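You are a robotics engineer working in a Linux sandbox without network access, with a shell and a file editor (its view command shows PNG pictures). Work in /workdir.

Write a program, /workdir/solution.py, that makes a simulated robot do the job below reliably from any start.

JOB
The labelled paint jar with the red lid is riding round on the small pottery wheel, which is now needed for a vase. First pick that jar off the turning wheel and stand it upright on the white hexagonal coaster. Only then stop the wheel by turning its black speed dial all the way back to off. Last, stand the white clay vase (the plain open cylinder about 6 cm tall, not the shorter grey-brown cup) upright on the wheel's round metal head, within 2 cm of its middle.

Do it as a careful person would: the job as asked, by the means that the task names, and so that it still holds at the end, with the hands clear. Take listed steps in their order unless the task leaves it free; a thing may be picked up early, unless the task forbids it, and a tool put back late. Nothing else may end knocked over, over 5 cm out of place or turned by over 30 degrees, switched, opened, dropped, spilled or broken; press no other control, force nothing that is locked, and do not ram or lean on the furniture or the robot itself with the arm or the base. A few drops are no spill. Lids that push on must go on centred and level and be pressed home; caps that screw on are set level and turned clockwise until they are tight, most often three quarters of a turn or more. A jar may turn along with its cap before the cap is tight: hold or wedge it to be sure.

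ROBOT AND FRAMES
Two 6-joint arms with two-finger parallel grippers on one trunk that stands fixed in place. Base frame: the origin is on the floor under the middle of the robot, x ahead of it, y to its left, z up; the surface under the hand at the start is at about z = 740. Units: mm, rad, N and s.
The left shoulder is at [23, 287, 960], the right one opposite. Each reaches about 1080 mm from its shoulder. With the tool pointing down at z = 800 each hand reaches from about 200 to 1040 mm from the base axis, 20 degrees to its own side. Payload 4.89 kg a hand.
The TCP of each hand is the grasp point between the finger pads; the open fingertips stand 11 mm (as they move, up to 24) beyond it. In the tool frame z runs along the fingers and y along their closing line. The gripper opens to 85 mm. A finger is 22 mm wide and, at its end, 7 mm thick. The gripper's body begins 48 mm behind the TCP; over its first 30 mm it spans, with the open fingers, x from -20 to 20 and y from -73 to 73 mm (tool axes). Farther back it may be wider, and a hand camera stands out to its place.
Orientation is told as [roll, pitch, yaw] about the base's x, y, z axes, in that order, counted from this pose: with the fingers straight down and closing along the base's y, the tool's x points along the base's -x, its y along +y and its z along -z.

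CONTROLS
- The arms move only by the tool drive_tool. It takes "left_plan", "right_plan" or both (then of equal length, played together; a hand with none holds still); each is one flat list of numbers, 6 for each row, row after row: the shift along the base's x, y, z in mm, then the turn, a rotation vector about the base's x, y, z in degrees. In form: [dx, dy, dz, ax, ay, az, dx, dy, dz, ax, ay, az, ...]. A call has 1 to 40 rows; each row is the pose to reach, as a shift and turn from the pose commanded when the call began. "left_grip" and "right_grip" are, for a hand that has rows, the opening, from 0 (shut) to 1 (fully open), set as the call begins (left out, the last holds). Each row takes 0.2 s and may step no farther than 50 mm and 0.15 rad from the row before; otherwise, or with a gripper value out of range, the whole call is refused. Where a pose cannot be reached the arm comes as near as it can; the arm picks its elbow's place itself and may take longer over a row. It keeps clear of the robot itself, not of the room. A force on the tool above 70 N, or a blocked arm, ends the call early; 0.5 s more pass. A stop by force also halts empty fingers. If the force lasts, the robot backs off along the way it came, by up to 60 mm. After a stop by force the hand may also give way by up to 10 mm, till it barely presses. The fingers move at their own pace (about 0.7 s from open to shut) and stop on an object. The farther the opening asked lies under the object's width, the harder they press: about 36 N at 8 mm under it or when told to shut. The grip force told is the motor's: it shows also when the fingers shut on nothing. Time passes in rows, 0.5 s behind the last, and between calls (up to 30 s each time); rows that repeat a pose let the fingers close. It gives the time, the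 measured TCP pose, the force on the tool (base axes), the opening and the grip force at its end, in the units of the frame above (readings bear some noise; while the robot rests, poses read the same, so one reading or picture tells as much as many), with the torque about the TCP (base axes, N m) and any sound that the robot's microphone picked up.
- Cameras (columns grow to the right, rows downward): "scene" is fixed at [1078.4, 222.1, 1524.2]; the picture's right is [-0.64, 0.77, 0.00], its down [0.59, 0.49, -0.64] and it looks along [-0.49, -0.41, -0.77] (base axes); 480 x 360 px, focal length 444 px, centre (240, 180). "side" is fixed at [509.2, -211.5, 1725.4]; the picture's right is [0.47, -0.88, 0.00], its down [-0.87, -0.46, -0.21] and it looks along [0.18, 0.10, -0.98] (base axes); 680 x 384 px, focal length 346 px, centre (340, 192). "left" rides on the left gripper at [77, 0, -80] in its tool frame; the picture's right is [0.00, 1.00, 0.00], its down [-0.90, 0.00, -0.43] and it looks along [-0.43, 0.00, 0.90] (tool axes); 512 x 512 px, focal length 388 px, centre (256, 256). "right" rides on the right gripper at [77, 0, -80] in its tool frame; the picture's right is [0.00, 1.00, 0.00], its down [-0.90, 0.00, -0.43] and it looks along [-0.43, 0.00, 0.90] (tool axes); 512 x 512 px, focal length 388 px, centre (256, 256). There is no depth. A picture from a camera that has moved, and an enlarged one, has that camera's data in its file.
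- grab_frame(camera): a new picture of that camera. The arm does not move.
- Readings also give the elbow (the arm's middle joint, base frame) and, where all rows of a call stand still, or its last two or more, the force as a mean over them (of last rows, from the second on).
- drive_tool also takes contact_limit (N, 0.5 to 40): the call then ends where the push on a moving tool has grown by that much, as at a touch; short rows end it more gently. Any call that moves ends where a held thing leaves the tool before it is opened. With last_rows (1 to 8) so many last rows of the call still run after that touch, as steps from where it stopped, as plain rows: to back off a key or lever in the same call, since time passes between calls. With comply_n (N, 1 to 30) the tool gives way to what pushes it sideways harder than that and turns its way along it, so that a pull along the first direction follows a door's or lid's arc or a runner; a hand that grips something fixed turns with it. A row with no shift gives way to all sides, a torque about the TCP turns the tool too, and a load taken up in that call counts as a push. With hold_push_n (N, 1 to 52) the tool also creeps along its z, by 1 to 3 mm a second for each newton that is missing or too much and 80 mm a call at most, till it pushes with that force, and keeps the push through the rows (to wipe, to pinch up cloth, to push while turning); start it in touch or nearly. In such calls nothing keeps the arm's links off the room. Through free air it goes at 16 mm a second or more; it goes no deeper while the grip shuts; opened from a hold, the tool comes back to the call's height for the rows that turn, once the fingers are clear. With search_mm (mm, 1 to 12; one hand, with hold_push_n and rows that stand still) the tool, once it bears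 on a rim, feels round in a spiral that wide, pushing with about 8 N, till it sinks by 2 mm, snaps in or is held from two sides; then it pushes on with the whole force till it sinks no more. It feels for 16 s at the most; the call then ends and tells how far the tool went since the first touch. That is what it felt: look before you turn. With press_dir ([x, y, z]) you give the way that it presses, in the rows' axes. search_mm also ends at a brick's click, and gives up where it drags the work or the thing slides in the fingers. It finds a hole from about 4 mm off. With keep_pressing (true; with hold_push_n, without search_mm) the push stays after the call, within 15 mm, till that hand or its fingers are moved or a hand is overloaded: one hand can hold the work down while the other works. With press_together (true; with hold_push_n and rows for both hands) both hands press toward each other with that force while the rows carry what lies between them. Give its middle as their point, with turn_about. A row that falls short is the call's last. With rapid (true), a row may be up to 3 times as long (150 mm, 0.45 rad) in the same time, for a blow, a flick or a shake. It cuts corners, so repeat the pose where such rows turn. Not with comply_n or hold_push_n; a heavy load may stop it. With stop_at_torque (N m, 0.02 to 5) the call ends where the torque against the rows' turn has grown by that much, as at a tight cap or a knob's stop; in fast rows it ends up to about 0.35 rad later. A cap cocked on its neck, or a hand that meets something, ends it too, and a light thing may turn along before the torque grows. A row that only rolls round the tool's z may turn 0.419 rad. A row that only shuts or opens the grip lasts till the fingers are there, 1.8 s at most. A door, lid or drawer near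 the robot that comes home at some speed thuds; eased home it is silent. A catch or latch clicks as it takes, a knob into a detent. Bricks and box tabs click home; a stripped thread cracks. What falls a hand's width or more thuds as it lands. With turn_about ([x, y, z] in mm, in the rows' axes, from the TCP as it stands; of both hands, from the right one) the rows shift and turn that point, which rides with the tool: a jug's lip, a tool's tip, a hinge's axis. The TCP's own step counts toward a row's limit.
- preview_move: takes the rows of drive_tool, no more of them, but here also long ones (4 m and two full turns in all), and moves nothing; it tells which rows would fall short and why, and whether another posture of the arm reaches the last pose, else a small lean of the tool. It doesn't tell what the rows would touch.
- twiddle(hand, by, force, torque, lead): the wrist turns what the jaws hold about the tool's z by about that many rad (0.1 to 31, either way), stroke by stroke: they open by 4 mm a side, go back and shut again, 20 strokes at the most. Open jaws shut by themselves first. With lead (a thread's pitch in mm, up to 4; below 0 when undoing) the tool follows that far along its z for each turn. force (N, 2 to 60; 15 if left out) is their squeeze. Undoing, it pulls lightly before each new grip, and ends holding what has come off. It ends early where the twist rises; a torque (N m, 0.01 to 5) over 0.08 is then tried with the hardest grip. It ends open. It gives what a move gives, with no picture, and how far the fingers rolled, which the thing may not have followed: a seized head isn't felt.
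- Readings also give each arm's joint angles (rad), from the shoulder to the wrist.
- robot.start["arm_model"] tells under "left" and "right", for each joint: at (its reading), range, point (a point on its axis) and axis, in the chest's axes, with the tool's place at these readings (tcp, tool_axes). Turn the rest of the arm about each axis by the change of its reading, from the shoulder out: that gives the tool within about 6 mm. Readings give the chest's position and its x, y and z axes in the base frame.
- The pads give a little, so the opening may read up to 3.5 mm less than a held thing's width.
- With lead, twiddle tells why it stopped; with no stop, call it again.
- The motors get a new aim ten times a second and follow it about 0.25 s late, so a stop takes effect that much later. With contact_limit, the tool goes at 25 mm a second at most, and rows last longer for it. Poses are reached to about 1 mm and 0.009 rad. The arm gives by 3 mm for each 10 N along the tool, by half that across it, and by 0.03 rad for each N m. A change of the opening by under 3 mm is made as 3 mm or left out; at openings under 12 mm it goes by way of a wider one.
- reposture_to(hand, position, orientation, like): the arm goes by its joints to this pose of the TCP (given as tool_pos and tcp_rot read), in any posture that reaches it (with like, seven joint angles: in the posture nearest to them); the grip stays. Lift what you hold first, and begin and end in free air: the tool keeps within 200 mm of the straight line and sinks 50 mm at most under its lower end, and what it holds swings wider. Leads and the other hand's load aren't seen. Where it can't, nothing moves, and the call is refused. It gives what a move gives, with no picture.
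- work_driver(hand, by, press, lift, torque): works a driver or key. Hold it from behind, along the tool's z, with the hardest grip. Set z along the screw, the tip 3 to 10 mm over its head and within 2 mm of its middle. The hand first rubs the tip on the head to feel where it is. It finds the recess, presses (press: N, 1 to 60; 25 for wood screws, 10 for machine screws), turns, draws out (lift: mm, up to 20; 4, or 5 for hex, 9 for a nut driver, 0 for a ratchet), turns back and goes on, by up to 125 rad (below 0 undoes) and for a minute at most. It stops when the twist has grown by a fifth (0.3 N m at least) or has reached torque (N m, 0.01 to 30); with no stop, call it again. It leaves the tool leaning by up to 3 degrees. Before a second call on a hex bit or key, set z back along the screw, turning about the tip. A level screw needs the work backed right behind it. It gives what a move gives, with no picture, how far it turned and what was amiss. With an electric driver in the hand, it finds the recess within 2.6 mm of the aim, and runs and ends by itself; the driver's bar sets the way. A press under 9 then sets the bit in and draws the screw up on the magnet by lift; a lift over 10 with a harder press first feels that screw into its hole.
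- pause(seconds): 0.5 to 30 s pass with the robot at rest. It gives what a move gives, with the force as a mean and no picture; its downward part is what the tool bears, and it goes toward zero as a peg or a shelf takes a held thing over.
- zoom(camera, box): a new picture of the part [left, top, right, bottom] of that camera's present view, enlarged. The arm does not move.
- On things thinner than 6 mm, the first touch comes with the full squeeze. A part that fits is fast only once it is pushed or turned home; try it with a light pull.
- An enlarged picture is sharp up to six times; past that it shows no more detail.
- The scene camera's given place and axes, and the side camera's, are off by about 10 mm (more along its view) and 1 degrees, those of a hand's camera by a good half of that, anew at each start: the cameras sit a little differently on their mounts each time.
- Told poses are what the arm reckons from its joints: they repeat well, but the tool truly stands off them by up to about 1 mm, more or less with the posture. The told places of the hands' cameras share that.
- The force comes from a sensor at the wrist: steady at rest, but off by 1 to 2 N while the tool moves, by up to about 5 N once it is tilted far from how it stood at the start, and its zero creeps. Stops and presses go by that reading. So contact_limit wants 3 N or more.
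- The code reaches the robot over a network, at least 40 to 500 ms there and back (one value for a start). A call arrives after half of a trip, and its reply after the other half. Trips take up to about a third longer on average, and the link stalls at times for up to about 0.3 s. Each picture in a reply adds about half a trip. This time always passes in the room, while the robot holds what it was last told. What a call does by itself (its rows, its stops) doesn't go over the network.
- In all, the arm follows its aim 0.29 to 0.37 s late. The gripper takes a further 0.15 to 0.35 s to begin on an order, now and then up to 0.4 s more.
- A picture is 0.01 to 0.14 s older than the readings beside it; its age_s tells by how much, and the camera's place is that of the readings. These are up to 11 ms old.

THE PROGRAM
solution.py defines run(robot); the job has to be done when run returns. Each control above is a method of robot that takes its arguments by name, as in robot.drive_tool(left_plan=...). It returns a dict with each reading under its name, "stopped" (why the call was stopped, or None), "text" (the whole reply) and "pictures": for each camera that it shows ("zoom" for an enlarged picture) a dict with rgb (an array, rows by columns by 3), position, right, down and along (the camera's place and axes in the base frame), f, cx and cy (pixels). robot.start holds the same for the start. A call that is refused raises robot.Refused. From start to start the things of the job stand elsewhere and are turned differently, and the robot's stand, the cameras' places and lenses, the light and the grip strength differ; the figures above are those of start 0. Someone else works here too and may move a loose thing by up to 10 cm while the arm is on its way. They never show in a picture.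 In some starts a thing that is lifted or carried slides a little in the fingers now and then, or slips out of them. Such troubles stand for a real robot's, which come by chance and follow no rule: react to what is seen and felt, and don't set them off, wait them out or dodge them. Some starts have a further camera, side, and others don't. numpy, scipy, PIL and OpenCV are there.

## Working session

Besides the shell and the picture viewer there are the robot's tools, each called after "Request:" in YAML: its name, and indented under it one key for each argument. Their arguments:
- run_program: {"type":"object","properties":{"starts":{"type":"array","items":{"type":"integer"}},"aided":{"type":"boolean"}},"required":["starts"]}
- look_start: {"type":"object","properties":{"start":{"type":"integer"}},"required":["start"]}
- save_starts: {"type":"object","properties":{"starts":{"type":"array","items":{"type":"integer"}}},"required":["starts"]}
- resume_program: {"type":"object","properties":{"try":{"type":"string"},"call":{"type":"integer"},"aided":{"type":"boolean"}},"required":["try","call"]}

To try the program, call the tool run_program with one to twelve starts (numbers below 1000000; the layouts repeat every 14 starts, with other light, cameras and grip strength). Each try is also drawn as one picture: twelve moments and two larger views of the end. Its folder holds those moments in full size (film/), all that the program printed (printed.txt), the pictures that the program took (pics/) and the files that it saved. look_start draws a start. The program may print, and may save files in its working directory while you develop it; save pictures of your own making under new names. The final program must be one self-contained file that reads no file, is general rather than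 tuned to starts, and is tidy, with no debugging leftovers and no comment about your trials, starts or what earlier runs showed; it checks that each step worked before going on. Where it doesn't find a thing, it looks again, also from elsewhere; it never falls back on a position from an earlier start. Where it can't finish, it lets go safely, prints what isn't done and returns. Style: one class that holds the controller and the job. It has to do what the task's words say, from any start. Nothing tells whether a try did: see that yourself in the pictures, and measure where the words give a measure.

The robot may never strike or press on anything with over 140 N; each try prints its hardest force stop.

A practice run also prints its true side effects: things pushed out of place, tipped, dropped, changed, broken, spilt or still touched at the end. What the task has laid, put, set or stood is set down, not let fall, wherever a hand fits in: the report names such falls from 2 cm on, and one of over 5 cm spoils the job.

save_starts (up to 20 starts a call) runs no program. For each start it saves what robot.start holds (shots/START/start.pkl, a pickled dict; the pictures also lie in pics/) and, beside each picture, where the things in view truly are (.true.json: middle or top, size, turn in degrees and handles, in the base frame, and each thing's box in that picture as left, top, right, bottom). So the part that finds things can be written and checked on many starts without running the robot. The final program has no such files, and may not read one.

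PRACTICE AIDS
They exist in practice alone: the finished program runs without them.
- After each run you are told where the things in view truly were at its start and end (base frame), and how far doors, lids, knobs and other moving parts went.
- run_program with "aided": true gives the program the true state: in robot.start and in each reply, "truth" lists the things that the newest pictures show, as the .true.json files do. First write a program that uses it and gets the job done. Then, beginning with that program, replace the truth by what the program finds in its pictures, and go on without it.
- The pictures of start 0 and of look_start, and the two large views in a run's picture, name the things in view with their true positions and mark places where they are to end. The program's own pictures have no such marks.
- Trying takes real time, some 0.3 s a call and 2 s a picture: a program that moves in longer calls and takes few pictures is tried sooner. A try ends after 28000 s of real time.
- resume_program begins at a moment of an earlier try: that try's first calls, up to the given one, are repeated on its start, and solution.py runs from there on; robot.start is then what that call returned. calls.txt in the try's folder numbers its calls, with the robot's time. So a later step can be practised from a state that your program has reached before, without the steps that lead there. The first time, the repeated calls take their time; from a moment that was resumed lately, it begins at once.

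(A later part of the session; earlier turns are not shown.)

Request:
run_program:
  starts: [0,1,2,3,5,13]
  aided: true

```text
start 0: the program ran to its end; ended at 33 s after 10 calls; force stops 0; side effects: red paint/cap is still touched; picture: runs/007_start0/film.png
truly, at the start (base frame, mm): red paint jar middle [989.0, -147.0, 872.0], turned 35.0 degrees; hexagonal clay coaster middle [541.0, -193.0, 743.0], turned -72.0 degrees; wheel speed dial middle [902.0, -81.0, 794.0], turned to 60.0 degrees (shut 0.0, open 120.0); dry clay vase middle [713.0, -84.0, 771.0], turned -99.0 degrees; top of the wheel head top [976.0, -155.0, 842.0], turned 45.0 degrees; round clay coaster middle [584.0, -336.0, 743.0], turned -135.0 degrees; unpainted clay star middle [723.0, -335.0, 752.0], turned -135.0 degrees; lump of soft clay middle [498.0, -449.0, 766.0]; damp clay bowl middle [772.0, -277.0, 762.0], turned -135.0 degrees; clay roller middle [555.0, -513.0, 765.0], turned -135.0 degrees; water sprayer trigger middle [944.0, -356.0, 920.0], turned to -0.0 degrees (shut 0.0, open 20.0); canvas board middle [513.0, -470.0, 746.0], turned -135.0 degrees; ware board middle [743.0, -240.0, 744.0], turned -135.0 degrees; water jug middle [856.0, -438.0, 812.0], turned 115.0 degrees; water bowl middle [714.0, -523.0, 768.0], turned -135.0 degrees; damp clay cup middle [831.0, -215.0, 774.0], turned -135.0 degrees
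truly, at the end (base frame, mm): red paint jar middle [939.0, -173.0, 872.0], turned 30.0 degrees; hexagonal clay coaster middle [541.0, -193.0, 743.0], turned -72.0 degrees; wheel speed dial middle [902.0, -81.0, 794.0], turned to 60.0 degrees (shut 0.0, open 120.0); dry clay vase middle [713.0, -84.0, 771.0], turned -99.0 degrees; top of the wheel head top [976.0, -155.0, 842.0], turned -171.0 degrees; wheel head middle [976.0, -155.0, 838.0], turned to 14724.0 degrees (shut 0.0, open 180.0); red paint jar lid middle [939.0, -173.0, 899.0], turned 30.0 degrees; mini pottery wheel middle [955.0, -134.0, 787.0], turned -135.0 degrees; damp clay cup middle [831.0, -215.0, 774.0], turned -135.0 degrees; water sprayer trigger middle [944.0, -356.0, 920.0], turned to -0.0 degrees (shut 0.0, open 20.0); mini pottery wheel cord middle [1087.0, -290.0, 757.0]; grinding disc middle [1177.0, -112.0, 746.0], turned -135.0 degrees; water sprayer middle [965.0, -378.0, 852.0], turned -45.0 degrees; mini pottery wheel plug middle [1119.0, -356.0, 852.0], turned -135.0 degrees; kitchen scale tare button middle [968.0, 72.0, 759.0], slid to -0.0 (shut 0.0, open 2.0); damp clay tile middle [762.0, -161.0, 752.0], turned -135.0 degrees
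truly, parts that move: wheel speed dial turns from 0 (shut) to 120 (open) degrees: 60 at the start, 60 to 60 on the way, 60 at the end; water sprayer trigger turns from 0 (shut) to 20 (open) degrees: -0 at the start, -0 to -0 on the way, -0 at the end; wheel head turns from 0 (shut) to 180 (open) degrees: 5871.5 at the start, 5871.5 to 14724 on the way, 14724 at the end; kitchen scale tare button slides from 0 (shut) to 2 (open) mm: -0 at the start, -0 to -0 on the way, -0 at the end
    mount left [0.8 5.3 0.1] 0.94
    mount right [ 0.7  0.8 -7.1] 0.95
locate wheel 842.0
park left
  #1 t=4.5 l rows=13 {'left_grip': 1.0} -> [ 419.6  479.6 1089.7   -0.1    0. ] F [-0.3  0.1  0. ] T [-0.01, -0.05, 0.0] open 85.3 0.1  
  #2 t=8.8 r rows=17 {'right_grip': 1.0} -> [ 958.2 -157.8  952.     8.1   17.2] F [ 0.1 -0.7 -0.2] T [0.12, 0.02, 0.06] open 85.3 0.0  
  #3 pause {'seconds': 0.5}
  #4 grab_frame {'camera': 'right'}
    search wheel z 842 [(0.84, [976.4, -155.4]), (0.54, [1073.2, -145.2])] err [ 0.4 -0.4]
  = locate [ 976.4 -155.4  842. ]
  #5 t=13.2 r rows=8 {'right_grip': 1.0} -> [ 936.8 -161.1  937.2    8.    29.7] F [ 0.4 -0.1 -1. ] T [0.05, 0.0, 0.03] open 85.3 0.1  
  #6 pause {'seconds': 0.5}
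  #7 grab_frame {'camera': 'right'}
    search wheel z 842 [(0.89, [975.4, -156.3]), (0.39, [962.6, -164.7])] err [-0.6 -1.3]
RESULT tilt 30.0 lateral err first -0.4449609951814225 hover -1.2181780733981067
  #8 t=20.3 r rows=22 {'contact_limit': 8} -> [ 976.4 -156.2  881.9    8.    30.2] F [ 0.  -0.5 -1.5] T [0.1, -0.09, 0.05] open 85.3 0.1  
      TRUTH orbit 14.3
  #9 t=29.2 r rows=40 {} -> [ 974.7 -147.   883.6    8.    30.2] F [ 0.5 -0.7 -1.4] T [0.07, -0.06, 0.04] open 85.3 0.3  
      TRUTH orbit 35.8
  #10 t=33.3 r rows=16 {} -> [ 975.6 -145.3  882.9    8.2   29.7] F [ 1.2 -1.3  1.3] T [0.0, 0.08, 0.09] open 85.3 0.9  
      TRUTH orbit 41.1
RESULT radii at y0=15.5,6,5,4,3,2,1,0: [14.3, 35.8, 41.1]

start 1: the program ran to its end; ended at 33 s after 10 calls; force stops 0; side effects: red paint/cap is still touched; picture: runs/007_start1/film.png
truly, at the start (base frame, mm): red paint jar middle [1017.0, -35.0, 872.0], turned 71.0 degrees; hexagonal clay coaster middle [503.0, -34.0, 743.0], turned 120.0 degrees; wheel speed dial middle [937.0, 25.0, 794.0], turned to 60.0 degrees (shut 0.0, open 120.0); dry clay vase middle [970.0, 308.0, 771.0], turned 97.0 degrees; top of the wheel head top [1011.0, -49.0, 842.0], turned 81.0 degrees; round clay coaster middle [619.0, -230.0, 743.0], turned -135.0 degrees; lump of soft clay middle [533.0, -343.0, 766.0]; canvas board middle [548.0, -364.0, 746.0], turned -135.0 degrees; unpainted clay star middle [758.0, -229.0, 752.0], turned -135.0 degrees; ware board middle [778.0, -134.0, 744.0], turned -135.0 degrees; clay roller middle [591.0, -406.0, 765.0], turned -135.0 degrees; damp clay bowl middle [808.0, -171.0, 762.0], turned -135.0 degrees; damp clay tile middle [798.0, -55.0, 752.0], turned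 -135.0 degrees
truly, at the end (base frame, mm): red paint jar middle [992.0, -59.0, 872.0], turned 72.0 degrees; hexagonal clay coaster middle [503.0, -34.0, 743.0], turned 120.0 degrees; wheel speed dial middle [937.0, 25.0, 794.0], turned to 60.0 degrees (shut 0.0, open 120.0); dry clay vase middle [970.0, 308.0, 771.0], turned 97.0 degrees; top of the wheel head top [1011.0, -49.0, 842.0], turned 100.0 degrees; red paint jar lid middle [992.0, -59.0, 899.0], turned 72.0 degrees; wheel head middle [1011.0, -49.0, 838.0], turned to 14634.8 degrees (shut 0.0, open 180.0); mini pottery wheel middle [990.0, -28.0, 787.0], turned -135.0 degrees; damp clay cup middle [866.0, -109.0, 774.0], turned -135.0 degrees; water sprayer trigger middle [979.0, -250.0, 920.0], turned to -0.0 degrees (shut 0.0, open 20.0); mini pottery wheel cord middle [1123.0, -184.0, 757.0]; water sprayer middle [1001.0, -272.0, 852.0], turned -45.0 degrees; damp clay tile middle [798.0, -55.0, 752.0], turned -135.0 degrees; grinding disc middle [1213.0, -6.0, 746.0], turned -135.0 degrees; kitchen scale tare button middle [1003.0, 178.0, 759.0], slid to -0.0 (shut 0.0, open 2.0); kitchen scale middle [1103.0, 156.0, 749.0], turned -135.0 degrees
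truly, parts that move: wheel speed dial turns from 0 (shut) to 120 (open) degrees: 60 at the start, 60 to 60 on the way, 60 at the end; wheel head turns from 0 (shut) to 180 (open) degrees: 5932.7 at the start, 5932.7 to 14634.8 on the way, 14634.8 at the end; water sprayer trigger turns from 0 (shut) to 20 (open) degrees: -0 at the start, -0 to -0 on the way, -0 at the end; kitchen scale tare button slides from 0 (shut) to 2 (open) mm: -0 at the start, -0 to -0 on the way, -0 at the end
    mount left [-1.9  1.3 -0.4] 0.97
    mount right [ 0.2 -3.4  2.1] 1.0
locate wheel 842.0
park left
  #1 t=4.2 l rows=12 {'left_grip': 1.0} -> [ 419.7  479.9 1090.1    0.3    0.1] F [ 0.6 -0.5  0.1] T [0.04, 0.08, 0.0] open 85.2 0.1  
  #2 t=8.9 r rows=19 {'right_grip': 1.0} -> [973.1 -58.5 952.   13.6  25.9] F [-0.1 -0.8 -1. ] T [0.12, -0.11, 0.07] open 85.2 0.0  
  #3 pause {'seconds': 0.5}
  #4 grab_frame {'camera': 'right'}
    search wheel z 842 [(0.83, [1009.2, -50.2]), (0.49, [1088.4, -63.4])] err [-1.8 -1.2]
  = locate [1009.2  -50.2  842. ]
  #5 t=13.0 r rows=8 {'right_grip': 1.0} -> [970.8 -59.5 937.3  14.   39.9] F [-0.1 -1.1  0. ] T [0.12, -0.07, 0.11] open 85.2 0.1  
  #6 pause {'seconds': 0.5}
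  #7 grab_frame {'camera': 'right'}
    search wheel z 842 [(0.76, [1009.7, -49.6]), (0.3, [995.7, -59.0])] err [-1.3 -0.6]
RESULT tilt 40.0 lateral err first -0.7382432263298992 hover -0.26221543043859313
  #8 t=20.1 r rows=23 {'contact_limit': 8} -> [1008.7  -49.3  882.5   13.5   40.3] F [-0.8 -0.6 -0.1] T [0.03, -0.15, 0.03] open 85.2 0.0  
      TRUTH orbit 14.1
  #9 t=28.9 r rows=40 {} -> [1007.1  -41.6  882.3   13.5   39.9] F [-0.7 -0.8 -0.7] T [0.09, -0.21, 0.06] open 85.2 0.1  
      TRUTH orbit 6.4
  #10 t=33.0 r rows=16 {} -> [1007.   -38.9  882.1   14.    40.1] F [-0.8 -0.8 -0.5] T [0.07, -0.22, 0.04] open 85.2 0.2  
      TRUTH orbit 21.5
RESULT radii at y0=15.5,6,5,4,3,2,1,0: [14.1, 6.4, 21.5]

start 2: the program ran to its end; ended at 33 s after 10 calls; force stops 0; side effects: red paint/cap is still touched; picture: runs/007_start2/film.png
truly, at the start (base frame, mm): red paint jar middle [686.0, 586.0, 872.0], turned 159.0 degrees; hexagonal clay coaster middle [324.0, 312.0, 743.0], turned -161.0 degrees; wheel speed dial middle [595.0, 580.0, 794.0], turned to 60.0 degrees (shut 0.0, open 120.0); dry clay vase middle [489.0, 608.0, 771.0], turned -36.0 degrees; top of the wheel head top [700.0, 580.0, 842.0], turned 169.0 degrees; red paint jar lid middle [686.0, 586.0, 899.0], turned 159.0 degrees; lump of soft clay middle [570.0, 34.0, 766.0]; wheel head middle [700.0, 580.0, 838.0], turned to 2779.1 degrees (shut 0.0, open 180.0); clay roller middle [655.0, 30.0, 765.0], turned -90.0 degrees; canvas board middle [595.0, 30.0, 746.0], turned -90.0 degrees; damp clay tile middle [553.0, 425.0, 752.0], turned -90.0 degrees; damp clay cup middle [640.0, 435.0, 774.0], turned -90.0 degrees; mini pottery wheel middle [671.0, 580.0, 787.0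], turned -90.0 degrees; round clay coaster middle [550.0, 175.0, 743.0], turned -90.0 degrees; kitchen scale tare button middle [534.0, 735.0, 759.0], slid to -0.0 (shut 0.0, open 2.0); ware board middle [595.0, 355.0, 744.0], turned -90.0 degrees
truly, at the end (base frame, mm): red paint jar middle [680.0, 562.0, 872.0], turned 9.0 degrees; hexagonal clay coaster middle [324.0, 312.0, 743.0], turned -161.0 degrees; wheel speed dial middle [595.0, 580.0, 794.0], turned to 60.0 degrees (shut 0.0, open 120.0); dry clay vase middle [489.0, 608.0, 771.0], turned -36.0 degrees; top of the wheel head top [700.0, 580.0, 842.0], turned -106.0 degrees; red paint jar lid middle [680.0, 562.0, 899.0], turned 9.0 degrees; wheel head middle [700.0, 580.0, 838.0], turned to 14743.6 degrees (shut 0.0, open 180.0); mini pottery wheel middle [671.0, 580.0, 787.0], turned -90.0 degrees; damp clay cup middle [640.0, 435.0, 774.0], turned -90.0 degrees; water sprayer trigger middle [819.0, 415.0, 920.0], turned to -0.0 degrees (shut 0.0, open 20.0); mini pottery wheel cord middle [874.0, 563.0, 757.0]; grinding disc middle [812.0, 753.0, 746.0], turned -90.0 degrees; water sprayer middle [850.0, 415.0, 852.0], turned 0.0 degrees; mini pottery wheel plug middle [943.0, 540.0, 852.0], turned -90.0 degrees; kitchen scale tare button middle [534.0, 735.0, 759.0], slid to -0.0 (shut 0.0, open 2.0); kitchen scale middle [620.0, 790.0, 749.0], turned -90.0 degrees
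truly, parts that move: wheel speed dial turns from 0 (shut) to 120 (open) degrees: 60 at the start, 60 to 60 on the way, 60 at the end; wheel head turns from 0 (shut) to 180 (open) degrees: 2779.1 at the start, 2779.1 to 14743.6 on the way, 14743.6 at the end; kitchen scale tare button slides from 0 (shut) to 2 (open) mm: -0 at the start, -0 to -0 on the way, -0 at the end; water sprayer trigger turns from 0 (shut) to 20 (open) degrees: -0 at the start, -0 to -0 on the way, -0 at the end
    mount left [-7.9  2.4  4.7] 0.96
    mount right [4.1 3.7 2.2] 0.97
locate wheel 842.0
park right
  #1 t=5.3 r rows=17 {'right_grip': 1.0} -> [ 419.9 -479.9 1089.9    0.     0. ] F [-0.1  0.4 -0.9] T [-0.05, -0.02, 0.01] open 85.0 0.1  
  #2 t=8.7 l rows=13 {'left_grip': 1.0} -> [735.4 597.1 951.9  25.9 -12.9] F [-0.1 -0.1  0.3] T [0.02, -0.03, 0.01] open 85.0 0.0  
  #3 pause {'seconds': 0.5}
  #4 grab_frame {'camera': 'left'}
    search wheel z 842 [(0.97, [701.0, 579.4]), (0.57, [807.4, 600.4])] err [ 1.  -0.6]
  = locate [701.  579.4 842. ]
  #5 t=13.5 l rows=12 {'left_grip': 1.0} -> [664.5 561.9 937.3  25.5  30.1] F [0.5 0.5 0.7] T [-0.09, 0.16, -0.05] open 85.0 0.1  
  #6 pause {'seconds': 0.5}
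  #7 grab_frame {'camera': 'left'}
    search wheel z 842 [(0.88, [701.8, 580.4]), (0.35, [694.9, 569.4])] err [1.8 0.4]
RESULT tilt 30.0 lateral err first -0.9737962315517774 hover -0.3970829635115073
  #8 t=20.3 l rows=23 {'contact_limit': 8} -> [701.1 580.2 882.4  25.5  29.9] F [-0.1  0.2  0.1] T [-0.05, 0.04, -0.06] open 85.0 0.0  
  #9 t=29.1 l rows=40 {} -> [696.3 588.2 882.7  26.   30. ] F [ 1.1 -0.2  0.9] T [-0.06, 0.18, -0.01] open 85.0 0.0  
      TRUTH orbit 26.9
  #10 t=33.2 l rows=16 {} -> [696.4 589.4 882.8  25.6  30. ] F [0.6 0.  1.1] T [-0.09, 0.14, -0.04] open 85.0 0.1  
RESULT radii at y0=15.5,6,5,4,3,2,1,0: [15.0, 26.9, 26.9]

start 3: the program crashed; ended at 0 s after 0 calls; force stops 0; side effects: none; picture: runs/007_start3/film.png
truly, at the start (base frame, mm): red paint jar middle [985.0, -1.0, 872.0], turned 57.0 degrees; hexagonal clay coaster middle [792.0, 136.0, 743.0], turned 89.0 degrees; wheel speed dial middle [902.0, 60.0, 794.0], turned to 60.0 degrees (shut 0.0, open 120.0); dry clay vase middle [910.0, 416.0, 771.0], turned -16.0 degrees; round clay coaster middle [583.0, -195.0, 743.0], turned -135.0 degrees; lump of soft clay middle [498.0, -308.0, 766.0]; unpainted clay star middle [723.0, -193.0, 752.0], turned -135.0 degrees; ware board middle [742.0, -99.0, 744.0], turned -135.0 degrees; damp clay bowl middle [772.0, -135.0, 762.0], turned -135.0 degrees; canvas board middle [513.0, -329.0, 746.0], turned -135.0 degrees; damp clay tile middle [762.0, -20.0, 752.0], turned -135.0 degrees; clay roller middle [555.0, -371.0, 765.0], turned -135.0 degrees; damp clay cup middle [831.0, -74.0, 774.0], turned -135.0 degrees; water bowl middle [714.0, -382.0, 768.0], turned -135.0 degrees; water sprayer trigger middle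 [944.0, -215.0, 920.0], turned to -0.0 degrees (shut 0.0, open 20.0); water jug middle [856.0, -297.0, 812.0], turned 115.0 degrees
truly, at the end (base frame, mm): red paint jar middle [985.0, -1.0, 872.0], turned 57.0 degrees; hexagonal clay coaster middle [792.0, 136.0, 743.0], turned 89.0 degrees; wheel speed dial middle [902.0, 60.0, 794.0], turned to 60.0 degrees (shut 0.0, open 120.0); dry clay vase middle [910.0, 416.0, 771.0], turned -16.0 degrees; round clay coaster middle [583.0, -195.0, 743.0], turned -135.0 degrees; lump of soft clay middle [498.0, -308.0, 766.0]; unpainted clay star middle [723.0, -193.0, 752.0], turned -135.0 degrees; ware board middle [742.0, -99.0, 744.0], turned -135.0 degrees; damp clay bowl middle [772.0, -135.0, 762.0], turned -135.0 degrees; canvas board middle [513.0, -329.0, 746.0], turned -135.0 degrees; damp clay tile middle [762.0, -20.0, 752.0], turned -135.0 degrees; clay roller middle [555.0, -371.0, 765.0], turned -135.0 degrees; damp clay cup middle [831.0, -74.0, 774.0], turned -135.0 degrees; water bowl middle [714.0, -382.0, 768.0], turned -135.0 degrees; water sprayer trigger middle [944.0, -215.0, 920.0], turned to -0.0 degrees (shut 0.0, open 20.0); water jug middle [856.0, -297.0, 812.0], turned 115.0 degrees
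truly, parts that move: wheel speed dial turns from 0 (shut) to 120 (open) degrees: 60 at the start, 60 to 60 on the way, 60 at the end; water sprayer trigger turns from 0 (shut) to 20 (open) degrees: -0 at the start, -0 to -0 on the way, -0 at the end
    mount left [ 0.8 -0.8  0.5] 0.96
    mount right [-6.8 -1.9 10.6] 0.96
Traceback (most recent call last):
  File "solution.py", line 711, in run
    j.places['wheel']=j.true('wheel').astype(float)
                      ^^^^^^^^^^^^^^^^^^^^^^
AttributeError: 'NoneType' object has no attribute 'astype'

start 5: the program ran to its end; ended at 48 s after 13 calls; force stops 0; side effects: none; picture: runs/007_start5/film.png
truly, at the start (base frame, mm): red paint jar middle [735.0, 584.0, 872.0], turned 166.0 degrees; hexagonal clay coaster middle [370.0, 382.0, 743.0], turned 152.0 degrees; wheel speed dial middle [645.0, 580.0, 794.0], turned to 60.0 degrees (shut 0.0, open 120.0); dry clay vase middle [319.0, 619.0, 771.0], turned -59.0 degrees; top of the wheel head top [750.0, 580.0, 842.0], turned 176.0 degrees; red paint jar lid middle [735.0, 584.0, 899.0], turned 166.0 degrees; lump of soft clay middle [620.0, 34.0, 766.0]; damp clay tile middle [603.0, 425.0, 752.0], turned -90.0 degrees; wheel head middle [750.0, 580.0, 838.0], turned to 2786.3 degrees (shut 0.0, open 180.0); round clay coaster middle [600.0, 175.0, 743.0], turned -90.0 degrees; damp clay cup middle [690.0, 435.0, 774.0], turned -90.0 degrees; canvas board middle [645.0, 30.0, 746.0], turned -90.0 degrees; mini pottery wheel middle [721.0, 580.0, 787.0], turned -90.0 degrees; clay roller middle [705.0, 30.0, 765.0], turned -90.0 degrees; kitchen scale tare button middle [584.0, 735.0, 759.0], slid to -0.0 (shut 0.0, open 2.0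); ware board middle [645.0, 355.0, 744.0], turned -90.0 degrees
truly, at the end (base frame, mm): red paint jar middle [714.0, 533.0, 872.0], turned 57.0 degrees; hexagonal clay coaster middle [370.0, 382.0, 743.0], turned 152.0 degrees; wheel speed dial middle [645.0, 580.0, 794.0], turned to 60.0 degrees (shut 0.0, open 120.0); dry clay vase middle [319.0, 619.0, 771.0], turned -59.0 degrees; top of the wheel head top [750.0, 580.0, 842.0], turned 32.0 degrees; wheel head middle [750.0, 580.0, 838.0], turned to 19921.7 degrees (shut 0.0, open 180.0); red paint jar lid middle [714.0, 532.0, 899.0], turned 57.0 degrees; mini pottery wheel middle [721.0, 580.0, 787.0], turned -90.0 degrees; damp clay cup middle [690.0, 435.0, 774.0], turned -90.0 degrees; water sprayer trigger middle [869.0, 415.0, 920.0], turned to -0.0 degrees (shut 0.0, open 20.0); mini pottery wheel cord middle [924.0, 563.0, 757.0]; grinding disc middle [862.0, 753.0, 746.0], turned -90.0 degrees; mini pottery wheel plug middle [993.0, 540.0, 852.0], turned -90.0 degrees; water sprayer middle [900.0, 415.0, 852.0], turned 0.0 degrees; kitchen scale tare button middle [584.0, 735.0, 759.0], slid to -0.0 (shut 0.0, open 2.0); kitchen scale middle [670.0, 790.0, 749.0], turned -90.0 degrees
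truly, parts that move: wheel speed dial turns from 0 (shut) to 120 (open) degrees: 60 at the start, 60 to 60 on the way, 60 at the end; wheel head turns from 0 (shut) to 180 (open) degrees: 2786.3 at the start, 2786.3 to 19921.7 on the way, 19921.7 at the end; kitchen scale tare button slides from 0 (shut) to 2 (open) mm: -0 at the start, -0 to -0 on the way, -0 at the end; water sprayer trigger turns from 0 (shut) to 20 (open) degrees: -0 at the start, -0 to -0 on the way, -0 at the end
    mount left [11.7 -1.4 -8.7] 0.95
    mount right [-0.1 -0.1  0.6] 0.96
locate wheel 842.0
park right
  #1 t=5.7 r rows=20 {'right_grip': 1.0} -> [ 419.5 -479.8 1090.1    0.     0. ] F [-0.2  0.4 -0.4] T [-0.06, -0.02, 0.0] open 85.2 0.1  
  #2 t=9.4 l rows=14 {'left_grip': 1.0} -> [785.7 595.6 951.9  23.7 -13.1] F [ 0.3 -0.4  0.3] T [0.03, 0.05, 0.01] open 85.2 0.1  
  #3 pause {'seconds': 0.5}
  #4 grab_frame {'camera': 'left'}
    search wheel z 842 [(0.98, [750.2, 579.8]), (0.54, [857.8, 645.4])] err [ 0.2 -0.2]
  = locate [750.2 579.8 842. ]
  #5 t=14.5 l rows=12 {'left_grip': 1.0} -> [713.4 563.8 937.7  23.9  30. ] F [-0.3 -0.6  0.6] T [0.1, 0.03, 0.04] open 85.2 0.0  
  #6 pause {'seconds': 0.5}
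  #7 grab_frame {'camera': 'left'}
    search wheel z 842 [(0.85, [748.5, 579.5]), (0.6, [744.7, 574.3])] err [-1.5 -0.5]
RESULT tilt 30.0 lateral err first -0.24194246440266687 hover 0.12637780469979323
  #8 t=22.0 l rows=24 {'contact_limit': 8} -> [750.  580.8 882.1  23.9  30. ] F [-0.5 -0.7 -0.2] T [0.12, -0.04, 0.05] open 85.2 0.0  
      TRUTH orbit 14.4
  #9 t=31.0 l rows=40 {} -> [746.8 588.  882.3  23.9  30. ] F [-0.3 -0.7 -0.1] T [0.11, -0.02, 0.04] open 85.2 0.0  
      TRUTH orbit 7.1
  #10 t=35.1 l rows=16 {} -> [745.1 590.3 882.6  23.9  30. ] F [-0.6 -0.6 -0.6] T [0.13, -0.09, 0.02] open 85.2 0.0  
      TRUTH orbit 3.2
  #11 t=39.3 l rows=16 {} -> [745.7 591.  882.3  23.9  30. ] F [-0.6 -0.5 -0.2] T [0.11, -0.04, 0.02] open 85.2 0.1  
      TRUTH orbit 3.2
  #12 t=43.4 l rows=16 {} -> [745.  591.4 882.3  23.9  29.9] F [-0.3 -0.5 -0.2] T [0.09, -0.03, 0.04] open 85.2 0.1  
      TRUTH orbit 3.0
  #13 t=47.5 l rows=16 {} -> [744.4 592.1 882.5  23.9  30. ] F [ 0.3 -0.8  0.9] T [0.05, 0.0, 0.08] open 85.2 0.0  
      TRUTH orbit 49.5
RESULT radii at y0=15.5,6,5,4,3,2,1,0: [14.4, 7.1, 3.2, 3.2, 3.0, 49.5]

start 13: the program ran to its end; ended at 33 s after 10 calls; force stops 0; side effects: red paint/cap is still touched; picture: runs/007_start13/film.png
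truly, at the start (base frame, mm): red paint jar middle [1062.0, -82.0, 872.0], turned 13.0 degrees; hexagonal clay coaster middle [796.0, 164.0, 743.0], turned -31.0 degrees; wheel speed dial middle [972.0, -11.0, 794.0], turned to 60.0 degrees (shut 0.0, open 120.0); dry clay vase middle [970.0, 271.0, 771.0], turned 11.0 degrees; top of the wheel head top [1047.0, -85.0, 842.0], turned 23.0 degrees; lump of soft clay middle [569.0, -379.0, 766.0]; round clay coaster middle [654.0, -266.0, 743.0], turned -135.0 degrees; canvas board middle [583.0, -400.0, 746.0], turned -135.0 degrees; clay roller middle [626.0, -442.0, 765.0], turned -135.0 degrees; unpainted clay star middle [794.0, -264.0, 752.0], turned -135.0 degrees; ware board middle [813.0, -170.0, 744.0], turned -135.0 degrees
truly, at the end (base frame, mm): red paint jar middle [1009.0, -90.0, 872.0], turned 90.0 degrees; hexagonal clay coaster middle [796.0, 164.0, 743.0], turned -31.0 degrees; wheel speed dial middle [972.0, -11.0, 794.0], turned to 60.0 degrees (shut 0.0, open 120.0); dry clay vase middle [970.0, 271.0, 771.0], turned 11.0 degrees; top of the wheel head top [1047.0, -85.0, 842.0], turned -65.0 degrees; red paint jar lid middle [1009.0, -90.0, 899.0], turned 90.0 degrees; wheel head middle [1047.0, -85.0, 838.0], turned to 14470.4 degrees (shut 0.0, open 180.0); mini pottery wheel middle [1026.0, -64.0, 787.0], turned -135.0 degrees; damp clay cup middle [902.0, -145.0, 774.0], turned -135.0 degrees; water sprayer trigger middle [1014.0, -286.0, 920.0], turned to -0.0 degrees (shut 0.0, open 20.0); mini pottery wheel cord middle [1158.0, -220.0, 757.0]; water sprayer middle [1036.0, -308.0, 852.0], turned -45.0 degrees; grinding disc middle [1248.0, -42.0, 746.0], turned -135.0 degrees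; damp clay tile middle [833.0, -90.0, 752.0], turned -135.0 degrees; kitchen scale tare button middle [1039.0, 142.0, 759.0], slid to -0.0 (shut 0.0, open 2.0); mini pottery wheel plug middle [1190.0, -285.0, 852.0], turned -135.0 degrees
truly, parts that move: wheel speed dial turns from 0 (shut) to 120 (open) degrees: 60 at the start, 60 to 60 on the way, 60 at the end; wheel head turns from 0 (shut) to 180 (open) degrees: 5925.5 at the start, 5925.5 to 14470.4 on the way, 14470.4 at the end; water sprayer trigger turns from 0 (shut) to 20 (open) degrees: -0 at the start, -0 to -0 on the way, -0 at the end; kitchen scale tare button slides from 0 (shut) to 2 (open) mm: -0 at the start, -0 to -0 on the way, -0 at the end
    mount left [-3.4 -0.3  1.1] 0.98
    mount right [ 2.1 -0.1 -0.1] 0.97
locate wheel 842.0
park left
  #1 t=4.3 l rows=12 {'left_grip': 1.0} -> [ 419.8  480.3 1089.8    0.     0.1] F [ 0.5 -0.1 -0.6] T [0.03, 0.06, 0.0] open 85.0 0.0  
  #2 t=9.0 r rows=20 {'right_grip': 1.0} -> [1001.4  -94.4  951.6   11.5   28.7] F [-0.1 -0.6  0.6] T [0.06, 0.0, 0.08] open 85.0 0.1  
  #3 pause {'seconds': 0.5}
  #4 grab_frame {'camera': 'right'}
    search wheel z 842 [(0.88, [1046.9, -85.1]), (0.42, [1142.7, -36.9])] err [-0.1 -0.1]
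  = locate [1046.9  -85.1  842. ]
  #5 t=13.1 r rows=9 {'right_grip': 1.0} -> [1008.   -96.1  937.7   16.3   45.2] F [-0.3 -0.2  1.8] T [-0.02, 0.11, 0.04] open 85.0 0.1  
  #6 pause {'seconds': 0.5}
  #7 grab_frame {'camera': 'right'}
    search wheel z 842 [(0.75, [1046.6, -85.1]), (0.35, [1041.4, -90.8])] err [-0.4 -0.1]
RESULT tilt 45.0 lateral err first -0.05650318162678798 hover 0.023210296407962145
  #8 t=20.0 r rows=23 {'contact_limit': 8} -> [1047.   -84.9  882.4   16.3   45.1] F [-0.9 -0.1  1.6] T [-0.03, 0.03, 0.03] open 85.0 0.0  
      TRUTH orbit 14.3
  #9 t=28.8 r rows=40 {} -> [1044.4  -76.5  882.5   16.3   45.1] F [-0.7 -0.6  1. ] T [0.03, -0.02, 0.06] open 85.0 0.1  
      TRUTH orbit 20.0
  #10 t=32.7 r rows=16 {} -> [1043.8  -74.3  882.5   16.3   45.1] F [-0.6 -0.5  1.2] T [0.03, 0.0, 0.06] open 85.0 0.1  
      TRUTH orbit 37.3
RESULT radii at y0=15.5,6,5,4,3,2,1,0: [14.3, 20.0, 37.3]
```

```bash
cd /workdir/runs/006_start2; grep -v "wheel head" printed.txt | sed -n '/^plan_transfer vase/,/#113/p' | cut -c1-300
```

```text
plan_transfer vase [488.7 608.4 803. ] [700.9 579.7 905. ]
  = plan_transfer ('left', array([488.7, 608.4, 780. ,  30.3,   0. ]))
pick vase left [488.7 608.4 780.   30.3   0. ] False
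  #102 t=198.4 l rows=13 {'left_grip': 1.0} -> [454.1 588.3 835.2  30.2   0.1] F [-0.3  0.7  0.3] T [-0.13, -0.05, 0.0] open 85.0 0.1  
      TRUTH dry clay vase [489. 678. 771.] tilt 0 now None
  #103 t=202.9 l rows=18 {'contact_limit': 8} -> [489.2 608.1 779.8  30.2   0. ] F [-0.4  0.2  0.3] T [-0.06, -0.05, 0.0] open 85.0 0.1  
  #104 t=204.9 l rows=3 {'left_grip': 0.42} -> [489.2 608.1 779.9  30.6   0. ] F [-0.5  0.4  0.3] T [-0.09, -0.06, -0.01] open 36.3 0.1  
  #105 t=207.0 l rows=2 {'left_grip': 1.0} -> [489.2 608.2 779.9  30.6   0. ] F [-0.5  0.4  0.4] T [-0.08, -0.07, 0.0] open 84.6 0.0  
  #106 t=208.8 l rows=5 {} -> [467.5 594.8 839.9  30.6   0.1] F [-0.4  0.3 -0.2] T [-0.02, -0.04, -0.02] open 84.6 0.1  
  = pick False
locate vase 803.0
  #107 t=212.3 l rows=13 {'left_grip': 1.0} -> [518.4 634.  913.1  40.2 -13. ] F [-0.3 -0.1  0. ] T [-0.02, -0.05, 0.02] open 84.6 0.0  
  #108 pause {'seconds': 0.5}
  #109 grab_frame {'camera': 'left'}
    search vase z 803 [(1.0, [488.7, 677.4]), (0.49, [526.0, 693.9])] err [-0.3 -0.6]
  #110 t=216.5 l rows=10 {'left_grip': 1.0} -> [515.9 705.9 913.1  46.5 -13.2] F [-0.5 -0.1  0.5] T [0.01, -0.08, 0.01] open 84.6 0.1  
  #111 pause {'seconds': 0.5}
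  #112 grab_frame {'camera': 'left'}
    search vase z 803 [(1.0, [488.7, 678.6]), (0.69, [622.2, 764.4])] err [-0.3  0.6]
  = locate [488.7 678.6 803. ]
plan_transfer vase [488.7 678.6 803. ] [700.9 579.7 905. ]
  = plan_transfer ('left', array([488.7, 678.6, 780. ,  26.6,   0. ]))
pick vase left [488.7 678.6 780.   26.6   0. ] False
  #113 t=222.6 l rows=14 {'left_grip': 1.0} -> [452.5 660.8 834.7  26.6   0. ] F [-0.3 -0.1  0.5] T [0.0, -0.05, -0.01] open 84.6 0.1  
```

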